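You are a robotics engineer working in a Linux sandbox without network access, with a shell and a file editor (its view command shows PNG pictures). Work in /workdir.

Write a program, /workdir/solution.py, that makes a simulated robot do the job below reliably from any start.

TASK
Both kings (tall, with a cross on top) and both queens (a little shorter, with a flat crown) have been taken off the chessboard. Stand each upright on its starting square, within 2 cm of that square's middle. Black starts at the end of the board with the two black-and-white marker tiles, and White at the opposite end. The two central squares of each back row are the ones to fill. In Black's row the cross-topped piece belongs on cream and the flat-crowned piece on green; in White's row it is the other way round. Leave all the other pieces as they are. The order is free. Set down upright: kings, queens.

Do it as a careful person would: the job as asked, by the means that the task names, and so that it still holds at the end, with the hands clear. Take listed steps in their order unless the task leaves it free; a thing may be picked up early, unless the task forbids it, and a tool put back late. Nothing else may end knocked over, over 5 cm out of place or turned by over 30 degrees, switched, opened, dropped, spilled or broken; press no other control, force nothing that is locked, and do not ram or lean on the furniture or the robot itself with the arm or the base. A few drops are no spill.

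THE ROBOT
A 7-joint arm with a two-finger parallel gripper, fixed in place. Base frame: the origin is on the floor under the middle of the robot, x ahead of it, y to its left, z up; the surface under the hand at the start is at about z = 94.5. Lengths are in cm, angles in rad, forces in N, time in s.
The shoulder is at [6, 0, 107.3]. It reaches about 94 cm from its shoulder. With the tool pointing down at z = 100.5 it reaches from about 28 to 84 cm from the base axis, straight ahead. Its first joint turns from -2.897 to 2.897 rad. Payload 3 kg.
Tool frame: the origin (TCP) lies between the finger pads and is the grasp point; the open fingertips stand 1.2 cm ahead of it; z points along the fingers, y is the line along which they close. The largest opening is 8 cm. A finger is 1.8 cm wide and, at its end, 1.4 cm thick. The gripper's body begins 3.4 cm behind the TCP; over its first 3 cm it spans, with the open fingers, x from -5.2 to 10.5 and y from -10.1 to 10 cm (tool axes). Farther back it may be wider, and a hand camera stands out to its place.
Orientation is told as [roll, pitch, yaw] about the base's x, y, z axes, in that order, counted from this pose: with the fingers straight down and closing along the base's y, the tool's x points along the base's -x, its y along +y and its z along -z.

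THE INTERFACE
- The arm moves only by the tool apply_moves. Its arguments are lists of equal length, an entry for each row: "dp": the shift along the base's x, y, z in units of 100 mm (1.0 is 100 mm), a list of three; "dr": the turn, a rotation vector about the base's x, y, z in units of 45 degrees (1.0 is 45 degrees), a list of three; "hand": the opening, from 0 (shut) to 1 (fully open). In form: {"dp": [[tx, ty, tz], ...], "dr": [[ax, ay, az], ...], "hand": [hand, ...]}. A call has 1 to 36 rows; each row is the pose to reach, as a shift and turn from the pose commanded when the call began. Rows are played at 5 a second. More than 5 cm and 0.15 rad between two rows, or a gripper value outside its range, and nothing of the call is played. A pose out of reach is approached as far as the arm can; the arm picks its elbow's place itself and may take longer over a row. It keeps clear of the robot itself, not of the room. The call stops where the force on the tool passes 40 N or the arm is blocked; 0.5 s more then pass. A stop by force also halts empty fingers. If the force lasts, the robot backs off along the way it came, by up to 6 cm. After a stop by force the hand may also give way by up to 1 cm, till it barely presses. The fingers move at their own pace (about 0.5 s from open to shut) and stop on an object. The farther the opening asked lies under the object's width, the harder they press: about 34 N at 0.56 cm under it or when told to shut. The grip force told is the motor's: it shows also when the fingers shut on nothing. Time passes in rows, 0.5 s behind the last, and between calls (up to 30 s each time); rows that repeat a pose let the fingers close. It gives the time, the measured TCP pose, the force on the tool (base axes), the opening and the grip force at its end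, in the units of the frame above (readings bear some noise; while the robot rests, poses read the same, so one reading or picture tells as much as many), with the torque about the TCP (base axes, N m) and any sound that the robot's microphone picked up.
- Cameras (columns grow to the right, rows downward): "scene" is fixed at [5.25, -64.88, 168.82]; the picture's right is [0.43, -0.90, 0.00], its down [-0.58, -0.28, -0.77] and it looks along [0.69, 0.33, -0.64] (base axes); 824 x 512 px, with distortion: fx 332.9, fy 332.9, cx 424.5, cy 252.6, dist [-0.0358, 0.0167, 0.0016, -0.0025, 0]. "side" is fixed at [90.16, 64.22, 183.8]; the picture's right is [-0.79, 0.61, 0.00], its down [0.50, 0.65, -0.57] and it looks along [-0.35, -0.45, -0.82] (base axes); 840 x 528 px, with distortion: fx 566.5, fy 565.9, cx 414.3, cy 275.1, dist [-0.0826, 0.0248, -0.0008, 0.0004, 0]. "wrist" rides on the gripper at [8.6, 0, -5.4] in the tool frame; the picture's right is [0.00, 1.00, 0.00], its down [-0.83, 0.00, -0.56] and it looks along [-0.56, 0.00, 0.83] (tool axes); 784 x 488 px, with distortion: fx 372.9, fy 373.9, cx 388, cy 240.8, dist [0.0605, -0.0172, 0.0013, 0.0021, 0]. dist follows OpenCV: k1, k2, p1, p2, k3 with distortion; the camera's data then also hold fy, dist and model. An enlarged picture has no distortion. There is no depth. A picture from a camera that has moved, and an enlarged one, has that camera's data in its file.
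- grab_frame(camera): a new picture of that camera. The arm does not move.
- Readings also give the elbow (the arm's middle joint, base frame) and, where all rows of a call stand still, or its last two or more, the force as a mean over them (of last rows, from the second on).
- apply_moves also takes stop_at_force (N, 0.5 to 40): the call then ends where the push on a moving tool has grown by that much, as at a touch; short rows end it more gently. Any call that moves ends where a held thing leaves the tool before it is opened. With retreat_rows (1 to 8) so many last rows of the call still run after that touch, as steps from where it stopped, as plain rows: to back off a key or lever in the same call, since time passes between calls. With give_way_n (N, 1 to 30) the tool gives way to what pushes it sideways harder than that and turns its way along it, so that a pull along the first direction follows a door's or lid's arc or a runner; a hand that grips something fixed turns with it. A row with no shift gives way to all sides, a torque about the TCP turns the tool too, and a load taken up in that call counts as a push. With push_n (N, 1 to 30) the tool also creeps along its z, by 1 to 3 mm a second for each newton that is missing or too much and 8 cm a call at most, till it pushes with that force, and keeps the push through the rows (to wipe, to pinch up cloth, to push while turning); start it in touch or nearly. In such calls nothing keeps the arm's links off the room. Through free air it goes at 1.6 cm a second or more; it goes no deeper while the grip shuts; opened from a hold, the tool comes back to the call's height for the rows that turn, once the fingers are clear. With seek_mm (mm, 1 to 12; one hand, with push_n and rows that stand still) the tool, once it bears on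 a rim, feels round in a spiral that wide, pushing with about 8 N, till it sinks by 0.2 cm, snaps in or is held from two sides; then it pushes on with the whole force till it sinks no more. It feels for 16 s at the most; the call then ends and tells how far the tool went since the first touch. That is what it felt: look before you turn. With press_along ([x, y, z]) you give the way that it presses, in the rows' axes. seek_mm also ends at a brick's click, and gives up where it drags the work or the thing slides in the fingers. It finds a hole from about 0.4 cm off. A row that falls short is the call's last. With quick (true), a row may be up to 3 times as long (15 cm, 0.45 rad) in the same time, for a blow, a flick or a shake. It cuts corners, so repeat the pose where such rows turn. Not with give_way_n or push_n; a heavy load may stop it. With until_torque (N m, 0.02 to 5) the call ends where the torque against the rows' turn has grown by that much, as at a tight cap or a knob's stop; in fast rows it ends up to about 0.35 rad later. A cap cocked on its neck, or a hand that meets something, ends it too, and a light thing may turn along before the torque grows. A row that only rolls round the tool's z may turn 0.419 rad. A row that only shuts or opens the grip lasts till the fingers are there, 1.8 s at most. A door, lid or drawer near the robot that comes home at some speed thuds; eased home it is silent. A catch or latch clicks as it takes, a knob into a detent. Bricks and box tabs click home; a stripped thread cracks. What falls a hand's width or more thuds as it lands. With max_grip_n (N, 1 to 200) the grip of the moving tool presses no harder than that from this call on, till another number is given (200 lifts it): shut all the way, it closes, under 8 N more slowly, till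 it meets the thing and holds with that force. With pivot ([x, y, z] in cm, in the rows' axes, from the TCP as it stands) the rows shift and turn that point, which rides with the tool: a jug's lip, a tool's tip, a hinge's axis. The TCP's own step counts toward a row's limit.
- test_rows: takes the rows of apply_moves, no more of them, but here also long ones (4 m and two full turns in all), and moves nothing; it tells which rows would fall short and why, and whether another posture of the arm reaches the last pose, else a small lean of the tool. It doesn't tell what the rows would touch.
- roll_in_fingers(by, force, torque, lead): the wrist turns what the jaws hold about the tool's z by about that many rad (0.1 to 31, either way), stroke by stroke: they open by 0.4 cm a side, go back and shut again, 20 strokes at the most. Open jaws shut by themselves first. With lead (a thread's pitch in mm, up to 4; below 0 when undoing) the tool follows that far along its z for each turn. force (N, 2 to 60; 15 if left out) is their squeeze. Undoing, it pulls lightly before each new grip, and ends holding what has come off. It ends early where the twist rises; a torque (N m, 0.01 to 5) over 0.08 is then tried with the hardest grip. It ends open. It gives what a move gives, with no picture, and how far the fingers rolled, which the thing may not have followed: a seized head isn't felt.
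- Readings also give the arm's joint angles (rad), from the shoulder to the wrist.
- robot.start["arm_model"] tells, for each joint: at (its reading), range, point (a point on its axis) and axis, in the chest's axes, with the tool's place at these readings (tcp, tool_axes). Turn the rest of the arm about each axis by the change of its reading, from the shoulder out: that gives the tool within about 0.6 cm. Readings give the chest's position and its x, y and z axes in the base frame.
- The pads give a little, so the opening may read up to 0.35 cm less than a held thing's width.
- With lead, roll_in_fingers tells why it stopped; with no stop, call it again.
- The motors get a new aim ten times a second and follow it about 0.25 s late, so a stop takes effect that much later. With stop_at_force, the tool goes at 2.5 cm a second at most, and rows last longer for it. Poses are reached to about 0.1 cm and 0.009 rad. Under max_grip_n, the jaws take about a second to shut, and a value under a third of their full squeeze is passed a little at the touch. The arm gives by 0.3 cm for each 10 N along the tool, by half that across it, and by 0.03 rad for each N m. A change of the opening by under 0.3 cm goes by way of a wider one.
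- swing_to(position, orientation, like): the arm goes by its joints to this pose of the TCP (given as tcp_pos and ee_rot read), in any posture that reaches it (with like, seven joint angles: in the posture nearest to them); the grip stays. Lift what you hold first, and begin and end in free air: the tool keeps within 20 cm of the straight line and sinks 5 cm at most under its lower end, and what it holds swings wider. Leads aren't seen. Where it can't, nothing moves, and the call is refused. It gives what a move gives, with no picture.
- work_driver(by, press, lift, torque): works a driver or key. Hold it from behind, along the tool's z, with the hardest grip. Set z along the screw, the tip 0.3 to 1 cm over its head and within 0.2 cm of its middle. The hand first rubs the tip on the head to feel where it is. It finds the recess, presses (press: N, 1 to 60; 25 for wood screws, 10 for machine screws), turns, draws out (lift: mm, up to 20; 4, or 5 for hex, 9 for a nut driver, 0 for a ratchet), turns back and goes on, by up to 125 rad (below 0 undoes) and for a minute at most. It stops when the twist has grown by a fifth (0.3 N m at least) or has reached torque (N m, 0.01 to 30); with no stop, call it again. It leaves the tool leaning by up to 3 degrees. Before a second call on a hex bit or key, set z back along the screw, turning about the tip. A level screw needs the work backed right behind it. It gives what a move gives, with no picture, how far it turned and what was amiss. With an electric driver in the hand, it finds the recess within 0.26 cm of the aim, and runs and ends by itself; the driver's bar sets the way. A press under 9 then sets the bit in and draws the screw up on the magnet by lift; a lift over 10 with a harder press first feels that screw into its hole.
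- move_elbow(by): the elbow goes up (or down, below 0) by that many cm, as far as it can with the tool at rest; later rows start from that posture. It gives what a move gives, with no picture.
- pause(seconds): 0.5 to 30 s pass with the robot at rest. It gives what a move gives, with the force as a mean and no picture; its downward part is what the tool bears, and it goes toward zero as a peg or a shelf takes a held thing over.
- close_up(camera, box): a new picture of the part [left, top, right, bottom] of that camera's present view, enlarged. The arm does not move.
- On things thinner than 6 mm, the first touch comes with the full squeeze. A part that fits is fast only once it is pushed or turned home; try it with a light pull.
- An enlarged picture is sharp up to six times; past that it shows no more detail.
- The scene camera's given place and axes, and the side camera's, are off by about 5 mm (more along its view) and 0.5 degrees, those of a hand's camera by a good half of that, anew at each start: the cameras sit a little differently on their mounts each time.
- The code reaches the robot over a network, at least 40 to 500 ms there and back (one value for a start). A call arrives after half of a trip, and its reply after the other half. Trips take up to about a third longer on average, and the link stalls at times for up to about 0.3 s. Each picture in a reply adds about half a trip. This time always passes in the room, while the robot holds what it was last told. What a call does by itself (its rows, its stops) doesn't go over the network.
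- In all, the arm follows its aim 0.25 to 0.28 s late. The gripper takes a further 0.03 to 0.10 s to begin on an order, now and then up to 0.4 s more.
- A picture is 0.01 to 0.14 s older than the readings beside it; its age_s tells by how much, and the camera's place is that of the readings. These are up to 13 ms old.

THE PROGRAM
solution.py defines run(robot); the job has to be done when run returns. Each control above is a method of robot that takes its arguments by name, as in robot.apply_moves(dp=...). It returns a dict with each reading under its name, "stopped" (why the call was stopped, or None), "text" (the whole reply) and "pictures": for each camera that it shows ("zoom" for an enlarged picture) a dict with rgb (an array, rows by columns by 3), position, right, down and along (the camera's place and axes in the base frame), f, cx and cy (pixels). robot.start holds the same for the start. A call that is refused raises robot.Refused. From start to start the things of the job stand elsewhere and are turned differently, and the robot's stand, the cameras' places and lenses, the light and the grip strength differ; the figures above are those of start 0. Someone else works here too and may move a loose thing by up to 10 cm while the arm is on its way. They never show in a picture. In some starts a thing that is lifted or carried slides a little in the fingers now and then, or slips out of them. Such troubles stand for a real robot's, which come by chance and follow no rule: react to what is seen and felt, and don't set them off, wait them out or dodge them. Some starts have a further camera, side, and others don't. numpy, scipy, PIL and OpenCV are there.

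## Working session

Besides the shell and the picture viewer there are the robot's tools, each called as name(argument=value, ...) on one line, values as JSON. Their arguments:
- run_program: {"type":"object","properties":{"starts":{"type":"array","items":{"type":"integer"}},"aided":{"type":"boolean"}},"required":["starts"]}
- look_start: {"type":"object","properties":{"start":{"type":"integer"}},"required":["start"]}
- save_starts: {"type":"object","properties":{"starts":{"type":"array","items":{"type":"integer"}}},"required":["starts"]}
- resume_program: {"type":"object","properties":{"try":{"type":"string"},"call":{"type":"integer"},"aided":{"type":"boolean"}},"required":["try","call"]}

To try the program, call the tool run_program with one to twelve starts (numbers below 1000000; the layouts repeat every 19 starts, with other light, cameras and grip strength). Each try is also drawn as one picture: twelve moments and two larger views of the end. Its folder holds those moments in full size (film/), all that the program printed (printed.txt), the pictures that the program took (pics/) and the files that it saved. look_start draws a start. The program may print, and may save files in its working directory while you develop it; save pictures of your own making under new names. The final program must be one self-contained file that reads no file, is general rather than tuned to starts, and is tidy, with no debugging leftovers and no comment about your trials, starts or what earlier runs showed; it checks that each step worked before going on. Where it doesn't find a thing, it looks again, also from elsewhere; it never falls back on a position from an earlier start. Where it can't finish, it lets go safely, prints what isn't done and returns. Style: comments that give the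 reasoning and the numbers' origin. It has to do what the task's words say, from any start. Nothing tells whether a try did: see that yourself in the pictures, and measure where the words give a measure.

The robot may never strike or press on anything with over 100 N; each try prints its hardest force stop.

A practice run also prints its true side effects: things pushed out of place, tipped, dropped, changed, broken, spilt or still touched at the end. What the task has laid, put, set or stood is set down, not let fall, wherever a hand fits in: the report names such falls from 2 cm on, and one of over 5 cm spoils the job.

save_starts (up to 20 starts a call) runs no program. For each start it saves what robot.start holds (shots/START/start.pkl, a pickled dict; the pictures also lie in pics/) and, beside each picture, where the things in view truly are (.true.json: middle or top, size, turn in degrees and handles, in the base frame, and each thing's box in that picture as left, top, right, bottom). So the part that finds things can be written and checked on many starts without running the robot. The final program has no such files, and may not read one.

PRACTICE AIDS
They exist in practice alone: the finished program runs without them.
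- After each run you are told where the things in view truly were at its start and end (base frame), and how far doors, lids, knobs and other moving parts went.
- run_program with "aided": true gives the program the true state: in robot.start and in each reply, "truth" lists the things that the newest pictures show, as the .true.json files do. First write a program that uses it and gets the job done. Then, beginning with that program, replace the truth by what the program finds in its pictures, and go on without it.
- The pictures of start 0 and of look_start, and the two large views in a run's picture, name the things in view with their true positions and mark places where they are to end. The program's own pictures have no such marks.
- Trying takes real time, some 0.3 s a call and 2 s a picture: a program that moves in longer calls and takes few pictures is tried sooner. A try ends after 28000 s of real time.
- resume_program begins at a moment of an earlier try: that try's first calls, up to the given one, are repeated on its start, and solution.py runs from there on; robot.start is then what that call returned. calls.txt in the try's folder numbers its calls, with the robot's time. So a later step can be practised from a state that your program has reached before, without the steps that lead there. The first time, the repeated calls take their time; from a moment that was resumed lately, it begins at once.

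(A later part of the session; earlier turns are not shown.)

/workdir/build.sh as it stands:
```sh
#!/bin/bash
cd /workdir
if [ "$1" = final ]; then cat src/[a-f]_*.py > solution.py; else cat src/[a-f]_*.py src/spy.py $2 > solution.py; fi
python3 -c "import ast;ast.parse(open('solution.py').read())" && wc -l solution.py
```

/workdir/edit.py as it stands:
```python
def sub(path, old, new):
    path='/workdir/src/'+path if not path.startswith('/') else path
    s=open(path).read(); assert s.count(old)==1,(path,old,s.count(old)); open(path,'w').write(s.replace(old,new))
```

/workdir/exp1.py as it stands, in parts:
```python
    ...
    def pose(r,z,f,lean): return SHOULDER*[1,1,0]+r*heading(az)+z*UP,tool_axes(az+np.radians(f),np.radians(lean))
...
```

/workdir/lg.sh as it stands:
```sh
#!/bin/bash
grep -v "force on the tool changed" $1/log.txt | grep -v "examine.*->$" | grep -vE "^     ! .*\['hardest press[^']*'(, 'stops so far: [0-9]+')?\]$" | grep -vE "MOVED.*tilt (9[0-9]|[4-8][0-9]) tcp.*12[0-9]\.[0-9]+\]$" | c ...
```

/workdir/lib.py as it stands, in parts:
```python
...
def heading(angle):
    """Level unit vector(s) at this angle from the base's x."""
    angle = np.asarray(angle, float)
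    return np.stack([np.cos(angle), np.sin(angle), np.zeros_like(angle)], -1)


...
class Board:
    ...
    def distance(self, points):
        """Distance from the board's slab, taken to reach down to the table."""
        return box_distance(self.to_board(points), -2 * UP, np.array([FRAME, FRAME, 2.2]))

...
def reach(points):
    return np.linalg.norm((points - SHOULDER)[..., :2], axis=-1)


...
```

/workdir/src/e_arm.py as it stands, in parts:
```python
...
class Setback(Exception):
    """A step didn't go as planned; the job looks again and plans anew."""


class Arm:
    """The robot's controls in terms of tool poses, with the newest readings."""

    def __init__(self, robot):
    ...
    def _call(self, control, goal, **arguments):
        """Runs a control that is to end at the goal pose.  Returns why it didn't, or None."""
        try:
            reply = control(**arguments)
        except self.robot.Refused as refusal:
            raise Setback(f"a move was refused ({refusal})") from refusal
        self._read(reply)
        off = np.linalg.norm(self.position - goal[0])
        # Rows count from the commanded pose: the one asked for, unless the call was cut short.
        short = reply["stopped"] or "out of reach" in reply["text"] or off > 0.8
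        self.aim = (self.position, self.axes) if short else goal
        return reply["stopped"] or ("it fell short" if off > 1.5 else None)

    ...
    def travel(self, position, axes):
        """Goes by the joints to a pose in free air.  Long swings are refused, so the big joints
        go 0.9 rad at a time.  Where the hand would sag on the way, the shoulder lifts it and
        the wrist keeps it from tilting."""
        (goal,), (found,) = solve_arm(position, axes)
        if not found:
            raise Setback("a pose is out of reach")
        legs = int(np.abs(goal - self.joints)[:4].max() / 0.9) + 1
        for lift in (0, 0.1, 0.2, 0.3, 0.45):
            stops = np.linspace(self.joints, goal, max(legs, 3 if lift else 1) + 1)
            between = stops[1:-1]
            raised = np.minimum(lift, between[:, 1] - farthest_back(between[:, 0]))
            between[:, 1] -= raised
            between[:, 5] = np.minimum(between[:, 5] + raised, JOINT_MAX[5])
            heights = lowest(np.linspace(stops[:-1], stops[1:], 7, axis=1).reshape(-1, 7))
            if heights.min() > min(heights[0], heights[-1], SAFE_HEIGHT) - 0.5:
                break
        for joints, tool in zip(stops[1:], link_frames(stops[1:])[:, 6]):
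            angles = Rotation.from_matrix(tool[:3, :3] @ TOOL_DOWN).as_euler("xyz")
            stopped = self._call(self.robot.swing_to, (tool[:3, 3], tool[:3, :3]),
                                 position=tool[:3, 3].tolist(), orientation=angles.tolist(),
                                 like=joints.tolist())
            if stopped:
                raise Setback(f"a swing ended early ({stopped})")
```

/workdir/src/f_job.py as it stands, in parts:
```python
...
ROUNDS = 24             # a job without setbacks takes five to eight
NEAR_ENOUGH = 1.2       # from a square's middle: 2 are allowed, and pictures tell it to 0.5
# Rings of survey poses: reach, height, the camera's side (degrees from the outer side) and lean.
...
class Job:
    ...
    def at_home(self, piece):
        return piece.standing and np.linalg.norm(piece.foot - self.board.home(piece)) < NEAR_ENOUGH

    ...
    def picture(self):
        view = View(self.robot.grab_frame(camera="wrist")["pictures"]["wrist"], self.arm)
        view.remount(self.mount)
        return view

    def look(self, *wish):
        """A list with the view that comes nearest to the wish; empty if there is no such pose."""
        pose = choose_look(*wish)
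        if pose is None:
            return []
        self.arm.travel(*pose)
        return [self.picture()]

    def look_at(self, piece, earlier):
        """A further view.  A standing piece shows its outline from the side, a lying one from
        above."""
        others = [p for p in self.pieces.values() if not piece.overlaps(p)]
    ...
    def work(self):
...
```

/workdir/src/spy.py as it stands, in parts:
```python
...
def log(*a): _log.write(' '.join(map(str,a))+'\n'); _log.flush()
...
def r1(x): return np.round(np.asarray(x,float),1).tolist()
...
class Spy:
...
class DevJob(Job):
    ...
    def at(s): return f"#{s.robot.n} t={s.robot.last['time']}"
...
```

```bash
cd /workdir && for k in 14 16 17 5; do echo == $k; ./lg.sh runs/029_start$k 170 | grep -E "PLAN|PRINT|LOST|!|TOPP|REFUSED|MOVED|END"; done
```

```text
== 14
   MOVED 5 apply_moves 12.4 chess queen [91.3, 2.1, 98.8] -> [89.4, 7.1, 96.1] tilt 91 tcp [92.57, -1.21, 103.14] [90.12, 4.8, 103.18]
TOPPLED 1 queen [91.3, 2.1, 94.5] [-0.4, 0.9, 0.0] [89.5, 7.0, 95.9] 94
   MOVED 11 apply_moves 26.1 chess king [82.4, -1.1, 99.3] -> [81.8, 4.5, 95.9] tilt 93 tcp [81.31, -4.47, 103.06] [83.29, 1.81, 103.1]
TOPPLED 0 king [82.4, -1.1, 94.5] [0.3, 1.0, 0.0] [81.6, 4.5, 95.7] 95
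PLAN white queen 36.2 -> [51.6, 15.2, 98.1] 48.1 [6.8, 0.0] [1.6, 1.5] 3.7s #74 t=157.8
PLAN white king 63.3 -> [55.5, 15.3, 98.1] 51.9 [6.7, 0.0] [1.6, 1.5] 1.3s #96 t=202.9
PLAN black king 75.6 -> [77.9, -4.2, 94.5] 72.0 [6.7, 80.0] [0.7, 0.7] 5.1s #116 t=238.8
   MOVED 122 apply_moves 259.0 chess king [81.7, 4.4, 95.7] -> [80.9, 6.2, 116.2] tilt 95 tcp [81.55, 6.68, 96.2] [80.72, 8.43, 116.78]
   MOVED 123 swing_to 261.0 chess king [80.9, 6.2, 116.2] -> [76.4, 3.8, 112.6] tilt 43 tcp [80.72, 8.43, 116.78] [76.73, 4.69, 114.74]
   MOVED 124 swing_to 263.0 chess king [76.4, 3.8, 112.6] -> [72.2, -8.7, 114.8] tilt 21 tcp [76.73, 4.69, 114.74] [72.26, -9.75, 116.85]
   MOVED 126 apply_moves 264.0 chess king [72.2, -8.7, 114.8] -> [71.7, -9.1, 114.7] tilt 21 tcp [72.26, -9.75, 116.85] [71.8, -10.16, 116.8]
   MOVED 127 apply_moves 271.3 chess king [71.7, -9.1, 114.7] -> [77.3, -3.5, 99.9] tilt 21 tcp [71.8, -10.16, 116.8] [77.38, -4.52, 101.98]
  confirm s40 x3 LOST black king [77.9, -4.2, 94.5]  s=0.84 [true king d=[-1.9, 1.9, -0.1] tilt 0]
PLAN black queen 84.9 -> [50.0, -0.3, 94.5] 44.0 [5.2, 75.0] [0.1, 0.2] 4.2s #149 t=306.9
   MOVED 155 apply_moves 324.7 chess queen [89.4, 7.0, 95.8] -> [90.3, 7.3, 95.8] tilt 93 tcp [89.11, 7.95, 96.33] [89.13, 7.94, 96.3]
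     ! 156 apply_moves 327.0 [87.81, 8.71, 105.22] w 0.01 ['stopped in row 9: the held thing left the tool; the commanded pose is now the measured one']
   MOVED 156 apply_moves 327.0 chess queen [90.3, 7.3, 95.8] -> [89.4, 7.8, 95.9] tilt 94 tcp [89.13, 7.94, 96.3] [87.81, 8.71, 105.22]
PRINT Setback: a move ended early (stopped in row 9: the held thing left the tool; the commanded pose is now the measured one).
  confirm s49 x3 LOST black queen [87.8, 8.7, 94.5]  s=0.81 [true queen d=[1.6, -0.9, -2.9] tilt 94]
PLAN black queen 87.5 -> [57.9, -3.1, 94.5] 52.0 [6.7, 75.0] [1.1, 0.7] 4.3s #178 t=368.4
   MOVED 184 apply_moves 391.6 chess queen [89.4, 7.8, 95.8] -> [87.0, 9.1, 116.3] tilt 93 tcp [87.31, 8.94, 96.21] [84.89, 10.22, 116.71]
   MOVED 185 swing_to 393.7 chess queen [87.0, 9.1, 116.3] -> [70.5, -2.8, 115.6] tilt 48 tcp [84.89, 10.22, 116.71] [69.51, -1.68, 117.47]
PLAN black queen 52.0 -> [51.1, 42.7, 98.1] 62.1 [6.8, 0.0] [1.6, 1.5] 1.7s #198 t=417.9
PLAN black king 70.0 -> [55.1, 42.7, 98.1] 65.1 [6.7, 0.0] [1.6, 0.4] 1.0s #214 t=454.1
PLAN none #229 t=486.8
END #237 t=493.0 74
== 16
   MOVED 4 apply_moves 8.6 chess queen [44.9, -19.0, 98.8] -> [40.4, -16.3, 96.0] tilt 92 tcp [47.68, -21.27, 103.12] [42.7, -17.13, 103.11]
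TOPPLED 3 queen [44.9, -19.0, 94.5] [-0.8, 0.6, 0.0] [40.4, -16.3, 95.9] 94
   MOVED 10 apply_moves 25.0 chess king [62.0, 0.0, 99.3] -> [67.3, -2.3, 96.0] tilt 91 tcp [58.44, 0.14, 103.04] [64.91, -0.24, 103.19]
TOPPLED 2 king [62.0, 0.0, 94.5] [1.0, -0.0, 0.0] [67.2, -2.6, 95.7] 95
PLAN white queen 42.4 -> [48.5, -11.3, 94.5] 44.0 [6.7, 85.0] [0.5, 0.6] 5.9s #75 t=178.5
   MOVED 81 apply_moves 202.2 chess queen [40.4, -16.3, 95.9] -> [40.1, -18.7, 95.9] tilt 93 tcp [38.29, -15.25, 96.31] [38.3, -15.24, 96.33]
   MOVED 82 apply_moves 206.3 chess queen [40.1, -18.7, 95.9] -> [39.8, -17.6, 116.3] tilt 93 tcp [38.3, -15.24, 96.33] [38.0, -14.1, 116.81]
   MOVED 83 swing_to 208.2 chess queen [39.8, -17.6, 116.3] -> [36.2, -11.6, 112.1] tilt 63 tcp [38.0, -14.1, 116.81] [35.3, -8.56, 114.47]
   MOVED 84 swing_to 210.0 chess queen [36.2, -11.6, 112.1] -> [39.2, -8.9, 112.4] tilt 34 tcp [35.3, -8.56, 114.47] [38.43, -7.22, 115.94]
     ! 89 apply_moves 219.2 [43.8, -14.24, 110.23] w 0.02 ['stopped in row 6: the held thing left the tool; the commanded pose is now the measured one']
   MOVED 89 apply_moves 219.2 chess queen [42.4, -16.4, 113.1] -> [49.1, -20.7, 95.9] tilt 94 tcp [41.24, -16.1, 116.84] [43.8, -14.24, 110.23]
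PRINT Setback: the white queen slipped out.
  confirm s29 x3 LOST white queen [43.8, -14.2, 94.5]  s=0.73 [true queen d=[5.3, -6.5, -2.9] tilt 94]
PLAN white queen 44.0 -> [55.8, -15.1, 94.5] 52.0 [6.7, 70.0] [1.0, 0.9] 5.7s #116 t=282.6
   MOVED 123 apply_moves 307.0 chess queen [49.2, -20.6, 95.9] -> [51.3, -23.1, 116.3] tilt 93 tcp [50.48, -22.05, 96.28] [52.6, -24.58, 116.69]
   MOVED 124 swing_to 308.9 chess queen [51.3, -23.1, 116.3] -> [46.0, -20.5, 118.5] tilt 65 tcp [52.6, -24.58, 116.69] [47.12, -21.64, 119.79]
   MOVED 125 swing_to 310.8 chess queen [46.0, -20.5, 118.5] -> [47.2, -18.8, 119.1] tilt 27 tcp [47.12, -21.64, 119.79] [47.89, -18.82, 121.01]
PLAN white queen 52.3 -> [45.3, 15.2, 98.1] 42.1 [6.8, 0.0] [1.6, 1.5] 2.2s #143 t=347.7
PLAN black king 62.1 -> [48.7, 42.7, 98.1] 60.4 [6.7, 0.0] [1.2, 0.6] 1.9s #164 t=394.7
PLAN white king 56.6 -> [65.1, -10.4, 94.5] 60.0 [6.7, 75.0] [0.9, 0.8] 5.1s #184 t=441.4
     ! 190 apply_moves 465.1 [70.51, -3.51, 106.27] w 0.0 ['stopped in row 10: the held thing left the tool; the commanded pose is now the measured one']
   MOVED 190 apply_moves 465.1 chess king [67.1, -2.7, 95.7] -> [69.3, -3.9, 95.7] tilt 95 tcp [68.98, -3.13, 96.33] [70.51, -3.51, 106.27]
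PRINT Setback: a move ended early (stopped in row 10: the held thing left the tool; the commanded pose is now the measured one).
  confirm s58 x3 LOST white king [70.5, -3.5, 94.5]  s=0.71 [true king d=[-1.2, -0.4, -3.7] tilt 95]
PLAN white king 58.8 -> [64.9, -11.5, 94.5] 60.0 [6.7, 80.0] [0.6, 0.7] 6.5s #215 t=533.9
   MOVED 220 apply_moves 554.5 chess king [69.3, -3.9, 95.7] -> [69.1, -4.9, 95.7] tilt 95 tcp [71.06, -4.58, 96.22] [71.07, -4.58, 96.23]
   MOVED 221 apply_moves 558.6 chess king [69.1, -4.9, 95.7] -> [71.3, -4.6, 116.2] tilt 95 tcp [71.07, -4.58, 96.23] [73.19, -4.37, 116.83]
   MOVED 222 swing_to 562.2 chess king [71.3, -4.6, 116.2] -> [66.3, -0.8, 122.9] tilt 112 tcp [73.19, -4.37, 116.83] [66.67, -2.76, 122.86]
PLAN white king 60.2 -> [49.2, 15.3, 98.1] 45.8 [6.7, 0.0] [1.6, 1.5] 1.4s #236 t=594.8
PLAN black queen 74.3 HOP [77.3, 9.9, 94.5] 72.0 [6.8, -10.0] [1.5, 1.5] 1.6s #252 t=633.3
PLAN black queen 72.0 -> [44.8, 42.7, 98.1] 57.7 [6.8, 0.0] [1.6, 1.4] 1.1s #263 t=662.4
PLAN none #278 t=702.1
END #288 t=714.6 86
== 17
   MOVED 4 apply_moves 8.9 chess queen [49.8, 3.9, 98.8] -> [47.7, -1.1, 96.5] tilt 85 tcp [52.05, 6.7, 103.17] [47.98, 1.5, 103.08]
   MOVED 5 apply_moves 11.3 chess queen [47.7, -1.1, 96.5] -> [47.8, -0.9, 95.9] tilt 94 tcp [47.98, 1.5, 103.08] [48.22, 1.95, 118.57]
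TOPPLED 3 queen [49.8, 3.9, 94.5] [-0.6, -0.8, 0.0] [47.8, -0.9, 95.9] 94
   MOVED 11 apply_moves 25.4 chess queen [83.5, -20.6, 98.8] -> [81.8, -25.3, 96.0] tilt 93 tcp [84.8, -17.34, 103.21] [82.45, -23.37, 103.12]
TOPPLED 1 queen [83.5, -20.6, 94.5] [-0.4, -0.9, 0.0] [81.8, -25.3, 95.9] 94
PLAN white queen 43.6 -> [66.0, -1.4, 94.5] 60.0 [6.7, -50.0] [0.3, 0.3] 8.9s #76 t=164.1
   MOVED 83 apply_moves 189.5 chess queen [47.8, -0.9, 95.9] -> [48.6, -1.5, 95.9] tilt 93 tcp [46.82, -3.16, 96.34] [46.82, -3.16, 96.32]
   MOVED 84 apply_moves 193.3 chess queen [48.6, -1.5, 95.9] -> [44.6, -5.4, 116.2] tilt 93 tcp [46.82, -3.16, 96.32] [42.8, -7.06, 116.71]
PLAN white queen 60.2 -> [55.2, 15.2, 98.1] 51.5 [6.8, 0.0] [1.6, 1.5] 2.6s #101 t=228.6
PLAN white king 51.8 -> [59.2, 15.3, 98.1] 55.3 [6.7, 0.0] [1.6, 1.5] 1.5s #122 t=270.2
PLAN black queen 80.4 -> [75.5, -18.9, 94.5] 72.0 [6.7, 75.0] [0.4, 0.8] 4.9s #142 t=309.2
   MOVED 147 apply_moves 325.0 chess queen [81.8, -25.3, 95.9] -> [83.6, -25.7, 95.9] tilt 94 tcp [81.11, -27.61, 96.28] [81.1, -27.63, 96.29]
   MOVED 148 apply_moves 328.9 chess queen [83.6, -25.7, 95.9] -> [81.3, -27.0, 116.3] tilt 93 tcp [81.1, -27.63, 96.29] [78.75, -28.87, 116.69]
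   MOVED 150 swing_to 332.2 chess queen [74.1, -25.8, 119.3] -> [70.9, -23.3, 120.5] tilt 27 tcp [72.33, -27.35, 121.44] [70.14, -23.77, 123.59]
PLAN black queen 71.4 -> [54.7, 42.7, 98.1] 64.8 [6.8, 0.0] [1.6, 1.5] 1.2s #162 t=354.2
PLAN black king 84.0 HOP [77.5, -8.6, 94.5] 72.0 [6.7, -20.0] [1.4, 1.4] 1.5s #180 t=393.6
PLAN black king 71.9 -> [58.7, 42.7, 98.1] 67.8 [6.7, 0.0] [1.6, 0.3] 1.0s #191 t=419.3
PLAN none #205 t=450.1
END #213 t=457.4 61
== 5
   MOVED 4 apply_moves 9.7 chess queen [68.7, -54.3, 98.8] -> [63.6, -55.3, 95.9] tilt 93 tcp [71.63, -52.48, 103.05] [66.13, -55.88, 103.21]
TOPPLED 1 queen [68.7, -54.3, 94.5] [-0.8, -0.5, 0.0] [63.5, -55.1, 95.9] 94
   MOVED 10 apply_moves 23.7 chess king [57.1, -63.8, 99.3] -> [52.4, -67.1, 95.9] tilt 93 tcp [59.95, -61.71, 103.09] [54.64, -65.48, 103.02]
TOPPLED 0 king [57.1, -63.8, 94.5] [-0.8, -0.6, 0.0] [52.4, -67.1, 95.7] 95
PLAN white queen 37.5 -> [59.6, -31.0, 98.1] 62.0 [6.8, 0.0] [1.6, 1.5] 3.3s #80 t=171.7
PLAN white king 41.2 -> [62.5, -33.7, 98.1] 65.8 [6.7, 0.0] [1.6, 1.5] 1.3s #102 t=215.1
PLAN black king 81.9 -> [47.3, -58.9, 94.5] 72.0 [6.7, -50.0] [0.3, 0.3] 4.2s #122 t=253.8
   MOVED 130 apply_moves 272.5 chess king [52.4, -67.1, 95.7] -> [52.9, -67.3, 95.7] tilt 95 tcp [50.8, -68.24, 96.29] [50.8, -68.23, 96.31]
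   MOVED 131 apply_moves 276.3 chess king [52.9, -67.3, 95.7] -> [47.2, -68.0, 116.3] tilt 95 tcp [50.8, -68.23, 96.31] [45.17, -68.86, 116.91]
   MOVED 132 swing_to 278.4 chess king [47.2, -68.0, 116.3] -> [44.9, -65.9, 113.6] tilt 55 tcp [45.17, -68.86, 116.91] [43.28, -66.06, 115.42]
PLAN black king 72.5 -> [81.5, -14.0, 98.1] 76.8 [6.7, -10.0] [1.5, -0.4] 1.0s #144 t=301.6
     ! 151 swing_to 317.5 [81.35, -14.63, 116.86] w 0.0 ['heard: thud', 'stopped: the held thing left the tool; the commanded pose is now the measured one']
   MOVED 151 swing_to 317.5 chess king [46.3, -59.2, 114.9] -> [41.8, -29.8, 95.7] tilt 95 tcp [46.18, -59.21, 116.74] [81.35, -14.63, 116.86]
PRINT Setback: a swing ended early (the held thing left the tool; the commanded pose is now the measured one).
   MOVED 152 apply_moves 318.9 chess king [41.8, -29.8, 95.7] -> [46.9, -54.5, 95.7] tilt 95 tcp [81.35, -14.63, 116.86] [81.3, -14.8, 116.86]
  confirm s44 x3 LOST black king [81.4, -14.6, 98.1]  s=0.77 [true king d=[-18.9, -19.1, -0.1] tilt 0]
PLAN black king 39.1 -> [52.8, -49.3, 94.5] 68.0 [6.7, -50.0] [0.8, 0.3] 5.9s #249 t=493.4
   MOVED 255 apply_moves 516.0 chess king [36.0, -31.7, 95.7] -> [38.2, -36.9, 116.2] tilt 95 tcp [36.7, -33.51, 96.3] [38.96, -38.71, 116.81]
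PLAN black king 67.8 -> [81.5, -14.0, 98.1] 76.8 [6.7, 10.0] [1.5, -0.5] 1.2s #267 t=543.4
PLAN black queen 81.8 -> [31.4, -40.8, 94.5] 48.0 [6.7, 70.0] [1.0, 0.8] 5.7s #284 t=584.3
     ! 290 apply_moves 606.2 [58.14, -56.87, 116.77] w 0.0 ['heard: thud', 'stopped in row 16: the held thing left the tool; the commanded pose is now the measured one']
PRINT Setback: a move ended early (stopped in row 16: the held thing left the tool; the commanded pose is now the measured one).
  confirm s99 x3 LOST black queen [58.1, -56.9, 94.5]  s=0.75 [true queen d=[-2.4, -0.9, -0.0] tilt 0]
PLAN black queen 76.3 -> [78.7, -11.3, 98.1] 73.6 [6.8, 10.0] [1.5, 0.8] 1.0s #307 t=635.0
PLAN none #323 t=669.1
END #331 t=675.5 114
```

```bash
cd /workdir && mkdir -p bak/c5 && cp src/*.py bak/c5/ && cat > ed4.py <<'EOF'
from edit import sub
sub('src/e_arm.py','''    """A step didn't go as planned; the job looks again and plans anew."""
''','''    """A step didn't go as planned; the job looks again and plans anew."""


class Unreachable(Setback):
    """The arm can't make a move, and has touched nothing in trying."""
''')
sub('src/e_arm.py','raise Setback(f"a move was refused ({refusal})") from refusal','raise Unreachable(f"a move was refused ({refusal})") from refusal')
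sub('src/e_arm.py','raise Setback("a pose is out of reach")','raise Unreachable("a pose is out of reach")')
sub('src/f_job.py','''        self.arm.travel(*pose)
        return [self.picture()]
''','''        try:
            self.arm.travel(*pose)
        except Unreachable:
            return []
        return [self.picture()]
''')
sub('src/f_job.py','''        """A list with the view that comes nearest to the wish; empty if there is no such pose."""''','''        """A list with the view that comes nearest to the wish; empty if the arm can't give one."""''')
EOF
python3 ed4.py; cat edit.py
cat > src/x_moved.py <<'EOF'
class MovedJob(DevJob):
    """Falsifies the program's beliefs as if a piece, and later the board, had been moved after the last look."""
    plans=0
    def plan(s):
        s.plans+=1
        rng=np.random.default_rng(int(abs(s.robot.start['pictures']['wrist']['f']*1000))+s.plans)
        if s.plans in (1,4):
            for name,p in list(s.pieces.items()):
                if s.at_home(p): continue
                for _ in range(50):
                    d=rng.uniform(2,10)*heading(rng.uniform(0,7))
                    if s.board.distance(p.foot+d)>4 and 28<reach(p.foot+d)<90 and all(np.linalg.norm(q.foot-p.foot-d)>4 for q in s.pieces.values() if q is not p): break
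                s.pieces[name]=q=replace(p,foot=p.foot+d)
                r=super().plan()
                if r and r[0] is q: log('FAKE piece',name,r1(d)); return r
                s.pieces[name]=p
        if s.plans==3:
            d=rng.uniform(1.5,3)*heading(rng.uniform(0,7)); log('FAKE board',r1(d))
            for name,p in list(s.pieces.items()):
                if s.at_home(p): s.pieces[name]=replace(p,foot=p.foot+d)
            s.board=replace(s.board,middle=s.board.middle+d); s.targets={}
        return super().plan()
def run(robot):
    job=MovedJob(Spy(robot)); job.work(); log('END',job.at(),job.shots)
EOF
./build.sh dev src/x_moved.py
```

```text
def sub(path, old, new):
    path='/workdir/src/'+path if not path.startswith('/') else path
    s=open(path).read(); assert s.count(old)==1,(path,old,s.count(old)); open(path,'w').write(s.replace(old,new))
1497 solution.pyTraceback (most recent call last):
  File "/workdir/ed4.py", line 2, in <module>
    sub('src/e_arm.py','''    """A step didn't go as planned; the job looks again and plans anew."""
    ~~~^^^^^^^^^^^^^^^^^^^^^^^^^^^^^^^^^^^^^^^^^^^^^^^^^^^^^^^^^^^^^^^^^^^^^^^^^^^^^^^^^^^^^^^^^^^^^
    ''','''    """A step didn't go as planned; the job looks again and plans anew."""
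    ^^^^^^^^^^^^^^^^^^^^^^^^^^^^^^^^^^^^^^^^^^^^^^^^^^^^^^^^^^^^^^^^^^^^^^^^^^^^^^^^^
    ...<3 lines>...
        """The arm can't make a move, and has touched nothing in trying."""
        ^^^^^^^^^^^^^^^^^^^^^^^^^^^^^^^^^^^^^^^^^^^^^^^^^^^^^^^^^^^^^^^^^^^
    ''')
    ^^^^
  File "/workdir/edit.py", line 3, in sub
    s=open(path).read(); assert s.count(old)==1,(path,old,s.count(old)); open(path,'w').write(s.replace(old,new))
      ~~~~^^^^^^
FileNotFoundError: [Errno 2] No such file or directory: '/workdir/src/src/e_arm.py'
```

run_program(starts=[3,10,16,1], aided=true)

```text
start 3: the program ran to its end; ended at 570 s after 283 calls; force stops 0; side effects: none; picture: runs/030_start3/film.png
truly, at the start (base frame, cm): chess king middle [75.5, -7.0, 99.3], turned 91.0 degrees; square e8 top [50.1, 47.8, 98.1], turned 1.0 degrees; chess queen middle [67.8, -17.1, 98.8], turned 123.0 degrees; square d8 top [46.2, 47.7, 98.1], turned 1.0 degrees; chess king middle [65.8, 4.2, 99.3], turned -89.0 degrees; square e1 top [50.6, 20.3, 98.1], turned 1.0 degrees; chess queen middle [35.3, -14.7, 98.8], turned -142.0 degrees; square d1 top [46.7, 20.2, 98.1], turned 1.0 degrees
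truly, at the end (base frame, cm): chess king middle [50.2, 47.7, 102.9], turned -141.0 degrees; square e8 top [50.1, 47.8, 98.1], turned 1.0 degrees; chess queen middle [46.6, 47.6, 102.4], turned -28.0 degrees; square d8 top [46.2, 47.7, 98.1], turned 1.0 degrees; chess king middle [50.6, 20.3, 102.9], turned -144.0 degrees; square e1 top [50.6, 20.3, 98.1], turned 1.0 degrees; chess queen middle [46.5, 20.4, 102.4], turned -164.0 degrees; square d1 top [46.7, 20.2, 98.1], turned 1.0 degrees; chess pawn middle [42.5, 36.0, 101.1], turned -27.0 degrees; chess pawn middle [38.7, 43.6, 101.1], turned -156.0 degrees; chess knight middle [38.6, 47.4, 101.9], turned -50.0 degrees; chess pawn middle [34.5, 43.5, 101.1], turned -16.0 degrees; chess pawn middle [46.4, 39.9, 101.1], turned -158.0 degrees; chess bishop middle [42.3, 47.7, 102.0], turned -37.0 degrees; chess rook middle [34.3, 47.5, 101.7], turned 90.0 degrees; chess pawn middle [46.6, 32.1, 101.1], turned -26.0 degrees
truly, parts that move: top drawer slides from 0 (shut) to 300 (open) mm: 0 at the start, 0 to 0 on the way, 0 at the end; clock lever turns from -4 (shut) to 4 (open) degrees: -3.5 at the start, -3.5 to -3.5 on the way, -3.5 at the end; clock start key slides from 0 (shut) to 2 (open) mm: -0 at the start, -0 to -0 on the way, -0 at the end
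Setback: the white queen isn't where it was seen.
Setback: the board isn't where it was seen.
Setback: the white king isn't where it was seen.
Setback: a swing ended early (the held thing left the tool; the commanded pose is now the measured one).

start 10: the program ran to its end; ended at 526 s after 232 calls; force stops 0; side effects: none; picture: runs/030_start10/film.png
truly, at the start (base frame, cm): chess king middle [75.0, -7.1, 99.3], turned 36.0 degrees; square e8 top [53.6, 42.8, 98.1], turned 1.0 degrees; chess queen middle [79.0, -0.3, 98.8], turned 91.0 degrees; square d8 top [49.7, 42.7, 98.1], turned 1.0 degrees; chess king middle [62.0, -7.0, 99.3], turned -176.0 degrees; square e1 top [54.1, 15.3, 98.1], turned 1.0 degrees; chess queen middle [48.2, -5.8, 98.8], turned -150.0 degrees; square d1 top [50.2, 15.2, 98.1], turned 1.0 degrees; chess bishop middle [46.4, 15.2, 102.0], turned -179.0 degrees; chess knight middle [42.1, 15.2, 101.9], turned 150.0 degrees; chess bishop middle [58.0, 15.4, 102.0], turned 81.0 degrees; chess rook middle [38.4, 15.0, 101.7], turned -118.0 degrees; chess rook middle [65.7, 15.5, 101.7], turned -70.0 degrees; chess pawn middle [46.2, 19.1, 101.1], turned -2.0 degrees; chess pawn middle [58.1, 19.3, 101.1], turned -169.0 degrees; chess pawn middle [42.4, 19.0, 101.1], turned -176.0 degrees
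truly, at the end (base frame, cm): chess king middle [53.4, 42.8, 102.9], turned 40.0 degrees; square e8 top [53.6, 42.8, 98.1], turned 1.0 degrees; chess queen middle [49.9, 42.5, 102.4], turned -119.0 degrees; square d8 top [49.7, 42.7, 98.1], turned 1.0 degrees; chess king middle [54.0, 15.3, 102.9], turned -174.0 degrees; square e1 top [54.1, 15.3, 98.1], turned 1.0 degrees; chess queen middle [50.1, 15.2, 102.4], turned 177.0 degrees; square d1 top [50.2, 15.2, 98.1], turned 1.0 degrees; chess knight middle [42.1, 15.2, 101.9], turned 150.0 degrees; chess bishop middle [46.4, 15.2, 102.0], turned -179.0 degrees; chess rook middle [38.4, 15.0, 101.7], turned -118.0 degrees; chess pawn middle [42.4, 19.0, 101.1], turned -176.0 degrees; chess pawn middle [46.2, 19.1, 101.1], turned -2.0 degrees; chess pawn middle [38.3, 19.1, 101.1], turned -74.0 degrees; chess bishop middle [58.0, 15.4, 102.0], turned 81.0 degrees; chess pawn middle [58.1, 19.3, 101.1], turned -169.0 degrees
truly, parts that move: top drawer slides from 0 (shut) to 300 (open) mm: 0 at the start, 0 to 0 on the way, 0 at the end; clock start key slides from 0 (shut) to 2 (open) mm: -0 at the start, -0 to -0 on the way, -0 at the end; clock lever turns from -4 (shut) to 4 (open) degrees: -3.5 at the start, -3.5 to -3.5 on the way, -3.5 at the end
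Setback: the white queen isn't where it was seen.
Setback: the board isn't where it was seen.
Setback: the white king isn't where it was seen.

start 16: the program ran to its end; ended at 614 s after 264 calls; force stops 0; side effects: none; picture: runs/030_start16/film.png
truly, at the start (base frame, cm): chess king middle [67.9, -5.7, 99.3], turned -52.0 degrees; square e8 top [48.7, 42.8, 98.1], turned 1.0 degrees; chess queen middle [80.2, 2.0, 98.8], turned 89.0 degrees; square d8 top [44.8, 42.7, 98.1], turned 1.0 degrees; chess king middle [62.0, 0.0, 99.3], turned 0.0 degrees; square e1 top [49.2, 15.3, 98.1], turned 1.0 degrees; chess queen middle [44.9, -19.0, 98.8], turned -43.0 degrees; square d1 top [45.3, 15.2, 98.1], turned 1.0 degrees; chess knight middle [37.2, 15.2, 101.9], turned 150.0 degrees; chess bishop middle [41.5, 15.2, 102.0], turned -179.0 degrees; chess rook middle [33.5, 15.0, 101.7], turned -118.0 degrees; chess bishop middle [53.1, 15.4, 102.0], turned 81.0 degrees
truly, at the end (base frame, cm): chess king middle [48.8, 42.8, 102.9], turned 82.0 degrees; square e8 top [48.7, 42.8, 98.1], turned 1.0 degrees; chess queen middle [45.0, 42.7, 102.4], turned -141.0 degrees; square d8 top [44.8, 42.7, 98.1], turned 1.0 degrees; chess king middle [49.1, 15.3, 102.9], turned -43.0 degrees; square e1 top [49.2, 15.3, 98.1], turned 1.0 degrees; chess queen middle [45.1, 15.3, 102.4], turned -71.0 degrees; square d1 top [45.3, 15.2, 98.1], turned 1.0 degrees; chess pawn middle [41.1, 31.0, 101.1], turned -27.0 degrees; chess pawn middle [45.0, 34.9, 101.1], turned -158.0 degrees; chess knight middle [37.2, 42.4, 101.9], turned -50.0 degrees; chess pawn middle [37.3, 38.6, 101.1], turned -156.0 degrees; chess bishop middle [40.9, 42.7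, 102.0], turned -37.0 degrees; chess pawn middle [33.1, 38.5, 101.1], turned -16.0 degrees; chess pawn middle [45.2, 27.1, 101.1], turned -26.0 degrees; chess pawn middle [48.7, 38.7, 101.1], turned -87.0 degrees
truly, parts that move: clock start key slides from 0 (shut) to 2 (open) mm: -0 at the start, -0 to -0 on the way, -0 at the end; clock lever turns from -4 (shut) to 4 (open) degrees: -3.5 at the start, -3.5 to -3.5 on the way, -3.5 at the end; clock reset key slides from 0 (shut) to 2 (open) mm: -0 at the start, -0 to -0 on the way, -0 at the end; top drawer slides from 0 (shut) to 300 (open) mm: 0 at the start, 0 to 0 on the way, 0 at the end
Setback: the white queen isn't where it was seen.
Setback: the board isn't where it was seen.
Setback: the black king isn't where it was seen.

start 1: the program ran to its end; ended at 587 s after 295 calls; force stops 0; side effects: none; picture: runs/030_start1/film.png
truly, at the start (base frame, cm): chess king middle [96.2, -7.1, 99.3], turned 94.0 degrees; square e8 top [55.6, 52.8, 98.1], turned 1.0 degrees; chess queen middle [79.3, -0.8, 98.8], turned 68.0 degrees; square d8 top [51.7, 52.7, 98.1], turned 1.0 degrees; chess king middle [68.4, 1.8, 99.3], turned 110.0 degrees; square e1 top [56.1, 25.3, 98.1], turned 1.0 degrees; chess queen middle [32.9, -6.2, 98.8], turned 88.0 degrees; square d1 top [52.2, 25.2, 98.1], turned 1.0 degrees; chess knight middle [44.1, 25.2, 101.9], turned 150.0 degrees; chess rook middle [40.4, 25.0, 101.7], turned -118.0 degrees; chess bishop middle [48.4, 25.2, 102.0], turned -179.0 degrees; chess pawn middle [40.3, 29.1, 101.1], turned -74.0 degrees; chess pawn middle [44.4, 29.0, 101.1], turned -176.0 degrees; chess pawn middle [48.2, 29.1, 101.1], turned -2.0 degrees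; chess bishop middle [60.0, 25.4, 102.0], turned 81.0 degrees; chess pawn middle [60.1, 29.3, 101.1], turned -169.0 degrees
truly, at the end (base frame, cm): chess king middle [55.7, 52.7, 102.9], turned 134.0 degrees; square e8 top [55.6, 52.8, 98.1], turned 1.0 degrees; chess queen middle [52.0, 52.7, 102.4], turned -153.0 degrees; square d8 top [51.7, 52.7, 98.1], turned 1.0 degrees; chess king middle [56.0, 25.2, 102.9], turned 75.0 degrees; square e1 top [56.1, 25.3, 98.1], turned 1.0 degrees; chess queen middle [52.0, 25.3, 102.4], turned 19.0 degrees; square d1 top [52.2, 25.2, 98.1], turned 1.0 degrees; chess knight middle [44.1, 25.2, 101.9], turned 150.0 degrees; chess rook middle [40.4, 25.0, 101.7], turned -118.0 degrees; chess bishop middle [48.4, 25.2, 102.0], turned -179.0 degrees; chess pawn middle [44.4, 29.0, 101.1], turned -176.0 degrees; chess pawn middle [40.3, 29.1, 101.1], turned -74.0 degrees; chess pawn middle [48.2, 29.1, 101.1], turned -2.0 degrees; chess bishop middle [60.0, 25.4, 102.0], turned 81.0 degrees; chess pawn middle [60.1, 29.3, 101.1], turned -169.0 degrees
truly, parts that move: top drawer slides from 0 (shut) to 300 (open) mm: 0 at the start, 0 to 0 on the way, 0 at the end; middle drawer slides from 0 (shut) to 300 (open) mm: 0 at the start, 0 to 0 on the way, 0 at the end; clock start key slides from 0 (shut) to 2 (open) mm: -0 at the start, -0 to -0 on the way, -0 at the end; clock lever turns from -4 (shut) to 4 (open) degrees: -3.5 at the start, -3.5 to -3.5 on the way, -3.5 at the end; clock reset key slides from 0 (shut) to 2 (open) mm: -0 at the start, -0 to -0 on the way, -0 at the end; spray bottle trigger turns from 0 (shut) to 20 (open) degrees: -0 at the start, -0 to -0 on the way, -0 at the end
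Setback: the white queen isn't where it was seen.
Setback: the board isn't where it was seen.
Setback: the white queen isn't where it was seen.
```

```bash
cd /workdir && sed -i "s#'src/#'#" ed4.py && python3 ed4.py && for k in 3 1; do echo == $k; ./lg.sh runs/030_start$k 190 | grep -E "PLAN|PRINT|LOST|!|FAKE|REFUSED|MOVED|END|taken"; done
```

```text
== 3
PLAN white queen 32.9 -> [46.7, 20.3, 98.1] 45.5 [6.8, 0.0] [1.6, 1.5] 5.8s #49 t=90.2
PLAN white queen 32.9 -> [46.7, 20.3, 98.1] 45.5 [6.8, 0.0] [1.6, 1.5] 2.5s #49 t=90.2
PLAN white queen 40.8 -> [46.7, 20.3, 98.1] 45.5 [6.8, 0.0] [1.6, 1.5] 2.8s #49 t=90.2
FAKE piece white queen [3.9, -8.9, 0.0]
PRINT Setback: the white queen isn't where it was seen.
  confirm s26 x3 LOST white queen [39.3, -23.6, 94.5]  s=0.77 [true queen d=[-4.0, 8.9, 0.0] tilt 0]
PLAN white queen 32.9 -> [46.7, 20.3, 98.1] 45.5 [6.8, 0.0] [1.6, 1.5] 2.7s #77 t=151.3
  taken w 1.45 [true queen d=[-0.2, -0.1, 0.0] tilt 0] #82 t=164.3
FAKE board [-1.6, -2.2, 0.0]
PLAN white king 60.1 -> [49.0, 18.1, 98.1] 46.7 [6.7, 0.0] [1.6, 1.5] 3.9s #98 t=192.4
  taken w 1.65 [true king d=[-0.1, -0.1, 0.1] tilt 0] #103 t=207.7
PRINT Setback: the board isn't where it was seen.
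PLAN white king 60.8 -> [50.7, 20.3, 98.2] 49.1 [6.7, 0.0] [1.6, 1.5] 3.6s #151 t=289.3
PLAN white king 53.5 -> [50.7, 20.3, 98.2] 49.1 [6.7, 0.0] [1.6, 1.5] 1.9s #151 t=289.3
FAKE piece white king [-7.2, -2.0, 0.0]
PRINT Setback: the white king isn't where it was seen.
  confirm s64 x3 LOST white king [59.5, 2.5, 94.5]  s=0.87 [true king d=[7.0, 2.0, -0.0] tilt 0]
PLAN black king 69.9 -> [50.2, 47.8, 98.2] 65.1 [6.7, 0.0] [1.6, 0.6] 2.3s #176 t=337.1
  taken w 1.69 [true king d=[-0.0, 0.1, 0.1] tilt 0] #182 t=350.8
PLAN white king 60.7 -> [50.7, 20.3, 98.2] 49.1 [6.7, 0.0] [1.6, 1.5] 1.8s #196 t=379.1
  taken w 1.68 [true king d=[-0.0, -0.0, -0.0] tilt 0] #202 t=392.0
PLAN black queen 64.3 -> [46.3, 47.7, 98.2] 62.4 [6.8, 0.0] [1.6, 1.4] 1.2s #213 t=413.6
  taken w 1.42 [true queen d=[-0.2, -0.2, 0.0] tilt 0] #219 t=425.9
     ! 221 swing_to 431.7 [66.83, 17.52, 116.99] w 0.0 ['heard: thud', 'stopped: the held thing left the tool; the commanded pose is now the measured one']
   MOVED 221 swing_to 431.7 chess queen [67.6, -17.2, 114.5] -> [73.5, -6.7, 95.9] tilt 94 tcp [67.77, -17.09, 116.91] [66.83, 17.52, 116.99]
PRINT Setback: a swing ended early (the held thing left the tool; the commanded pose is now the measured one).
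  confirm s83 x3 LOST black queen [66.8, 17.5, 98.2]  s=0.61 [true king d=[-16.2, 2.8, 0.4] tilt 0]
PLAN black queen 63.8 -> [65.7, -5.9, 94.6] 60.0 [6.7, 85.0] [0.4, 0.6] 4.3s #242 t=482.2
   MOVED 247 apply_moves 497.5 chess queen [73.5, -6.7, 95.9] -> [73.3, -5.2, 95.9] tilt 94 tcp [76.1, -7.28, 96.36] [76.1, -7.27, 96.36]
  taken w 2.15 [true queen d=[-1.6, 0.0, 0.1] tilt 94] #247 t=497.5
   MOVED 248 apply_moves 501.3 chess queen [73.3, -5.2, 95.9] -> [73.9, -6.4, 116.2] tilt 94 tcp [76.1, -7.27, 96.36] [76.65, -8.47, 116.76]
PLAN black queen 59.8 -> [46.3, 47.7, 98.2] 62.4 [6.8, 0.0] [1.6, 1.1] 1.1s #259 t=527.4
  taken w 1.45 [true queen d=[-0.1, -0.1, -0.1] tilt 1] #265 t=539.4
PLAN none #275 t=562.8
END #283 t=570.1 102
== 1
PLAN white queen 28.2 HOP [42.0, -0.4, 94.4] 36.0 [6.8, 10.0] [1.5, 1.5] 5.1s #51 t=100.8
FAKE piece white queen [1.3, 6.0, 0.0]
PRINT Setback: the white queen isn't where it was seen.
  confirm s24 x3 LOST white queen [34.2, -0.3, 94.4]  s=0.70 [true queen d=[-1.3, -5.9, 0.1] tilt 0]
PLAN white queen 27.6 HOP [41.7, -4.4, 94.4] 36.0 [6.8, 10.0] [1.5, 1.5] 2.8s #84 t=165.6
  taken w 1.38 [true queen d=[-0.1, -0.1, 0.1] tilt 0] #89 t=179.2
FAKE board [-1.6, -2.2, 0.0]
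PLAN white queen 36.1 -> [50.5, 23.1, 98.0] 50.2 [6.8, 0.0] [1.6, 1.5] 4.5s #104 t=206.3
  taken w 1.38 [true queen d=[-0.1, -0.1, 0.1] tilt 0] #110 t=221.2
PRINT Setback: the board isn't where it was seen.
PLAN white queen 36.2 -> [52.2, 25.3, 98.1] 52.6 [6.8, 0.0] [1.6, 1.5] 4.9s #160 t=308.2
PLAN white queen 36.2 -> [52.2, 25.3, 98.1] 52.6 [6.8, 0.0] [1.6, 1.5] 3.1s #160 t=308.2
PLAN white queen 36.2 -> [52.2, 25.3, 98.1] 52.6 [6.8, 0.0] [1.6, 1.5] 2.7s #160 t=308.2
PLAN white queen 37.2 -> [52.2, 25.3, 98.1] 52.6 [6.8, 0.0] [1.6, 1.5] 2.4s #160 t=308.2
FAKE piece white queen [-0.5, -6.7, 0.0]
PRINT Setback: the white queen isn't where it was seen.
  confirm s66 x3 LOST white queen [41.4, -11.2, 94.4]  s=0.90 [true queen d=[0.4, 6.7, 0.1] tilt 0]
PLAN white queen 36.1 -> [52.2, 25.3, 98.1] 52.6 [6.8, 0.0] [1.6, 1.5] 3.1s #190 t=373.6
  taken w 1.44 [true queen d=[-0.0, -0.2, 0.0] tilt 0] #195 t=385.8
PLAN white king 62.6 -> [56.1, 25.3, 98.1] 56.1 [6.7, 0.0] [1.6, 1.5] 1.9s #212 t=416.4
  taken w 1.64 [true king d=[-0.2, -0.1, 0.2] tilt 1] #217 t=427.4
PLAN black king 90.5 -> [65.8, -4.7, 94.5] 60.0 [6.7, 40.0] [1.1, 1.2] 6.3s #232 t=454.7
  taken w 1.68 [true king d=[0.0, -0.0, 0.2] tilt 0] #239 t=476.1
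PLAN black king 60.0 -> [55.6, 52.8, 98.1] 72.4 [6.7, 0.0] [1.6, 0.6] 1.6s #253 t=504.9
  taken w 1.67 [true king d=[-0.0, -0.1, 0.1] tilt 1] #258 t=516.2
PLAN black queen 73.6 -> [51.7, 52.7, 98.1] 69.7 [6.8, 0.0] [1.5, 1.4] 1.1s #271 t=542.6
  taken w 1.4 [true queen d=[-0.2, -0.2, 0.1] tilt 0] #278 t=555.4
PLAN none #287 t=578.5
END #295 t=587.1 100
```

```bash
cd /workdir && ls runs/030_start3 | grep -v pkl; sed -n '214,226p' runs/030_start3/calls.txt | cut -c1-330; cat src/x_trial.py; grep -l "left the tool" runs/*/log.txt
```

```text
calls.txt
film
film.png
log.txt
pics
printed.txt
solution.py
214 416.9 s swing_to
215 418.7 s apply_moves
216 418.8 s grab_frame
217 422.1 s apply_moves
218 422.9 s apply_moves
219 425.9 s apply_moves
220 429.7 s apply_moves
221 431.7 s swing_to
222 433.1 s apply_moves
223 436.0 s swing_to
224 436.1 s grab_frame
225 439.1 s swing_to
226 439.2 s grab_frame
# (force, style)
PLAN=[(38,'swing'),(12,'swing'),(12,'swing'),(38,'swing')]*2
HEIGHT={'king':6.7,'queen':6.8}; LEAN=20
def run(real):
    robot=Spy(real); arm=Arm(robot)
    arm.move([np.r_[arm.position[:2],130]],step=4)
    def true(i): return robot.royals()[i]
    def piece(i):
        t=true(i); kind=t['name'][6:]
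        if t['tilt']>10 or abs(t['centre'][2]-99)>1: return None
        return Piece('',kind,np.r_[t['centre'][:2],94.5])
    sq=[t for t in robot.truth if t['name'].startswith('square')]
    c=np.mean([t['top'] for t in sq],0); board=Board(c,np.radians(sq[0]['yaw']))
    def st(i):
        t=true(i); d=(t['centre']-arm.position)@arm.axes; return f"w{arm.width} {d[0]:.1f},{d[1]:.1f},{d[2]:.1f} t{t['tilt']}"
    for n,(F0,style) in enumerate(PLAN):
      for i in range(4):
        F=F0 if i%2==0 else 50-F0
        if len(robot.royals())<4: log('royals missing'); return
        p=piece(i)
        if p is None: continue
        others=[q for j in range(4) if j!=i and (q:=piece(j))]
        ways=Ways(p,board,[(HEIGHT[p.kind],LEAN)]).best(others)
        if not ways: continue
        way=max(ways.values(),key=lambda w:w.worth)
        import sys; globals()['GRIP_FORCE']=F
        out=[f"{i} {p.kind} {r1(way.grip)} F{F} {style}"]
        try:
            arm.travel(way.path[0],way.axes); arm.opening=4.0
            arm.must_move(way.path[1:],way.axes); arm.settle(way.path[3])
            arm.opening=0; arm._play(np.tile(arm.aim[0],(3,1)),np.tile(arm.aim[1],(3,1,1)),max_grip_n=F)
            out.append(st(i))
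            arm.must_move(way.path[::-1][1:],step=1.5); out.append('high '+st(i))
            R=turn(0.7*UP); far=SHOULDER+R@(way.path[0]-SHOULDER)*[0.75,0.75,1]
            if style=='swing':
                arm.travel(far,way.axes); out.append('far '+st(i))
                arm.travel(way.path[0],way.axes); out.append('back '+st(i))
            elif style=='slow':
                for tag,goal in (('far',far),('back',way.path[0])):
                    s=np.arange(1,21)/20; s=s*s*(3-2*s)
                    stop=arm._play(arm.aim[0]+s[:,None]*(goal-arm.aim[0]),np.tile(way.axes,(20,1,1)))
                    if stop: raise Setback(stop)
                    out.append(tag+' '+st(i))
            else:
                arm.must_move([way.path[1]],step=1.5); out.append('low '+st(i))
                arm.must_move([way.path[0]],step=1.5); out.append('high '+st(i))
            arm.must_move([way.path[1],way.path[3]+2.8*UP],way.axes,step=1.5,stop_at_force=4)
            arm.move([way.path[2],way.path[3]-1.2*UP],step=0.2,stop_at_force=3); out.append('touch '+st(i))
        except Setback as s: out.append('SETBACK')
        lost=not arm.holding
        try:
            arm.set_fingers(4); arm.move([way.path[1],way.path[0]] if arm.position[2]<way.path[1][2] else [way.path[0]],step=2)
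        except Setback as s: out.append('SETBACK2')
        if lost:
            robot.pause(seconds=2); out.append(f"LOST moved {r1(true(i)['centre']-p.foot) if len(robot.royals())==4 else None} tilt {true(i)['tilt'] if len(robot.royals())==4 else None}")
        log('TRIAL',' | '.join(out))
runs/009_start10/log.txt
runs/009_start9/log.txt
runs/013_start20/log.txt
runs/015_start20/log.txt
runs/017_start20/log.txt
runs/017_start34/log.txt
runs/021_start20/log.txt
runs/026_start34/log.txt
runs/027_start10/log.txt
runs/027_start34/log.txt
runs/027_start7/log.txt
runs/027_start9/log.txt
runs/028_start5/log.txt
runs/029_start14/log.txt
runs/029_start16/log.txt
runs/029_start5/log.txt
runs/030_start3/log.txt
```

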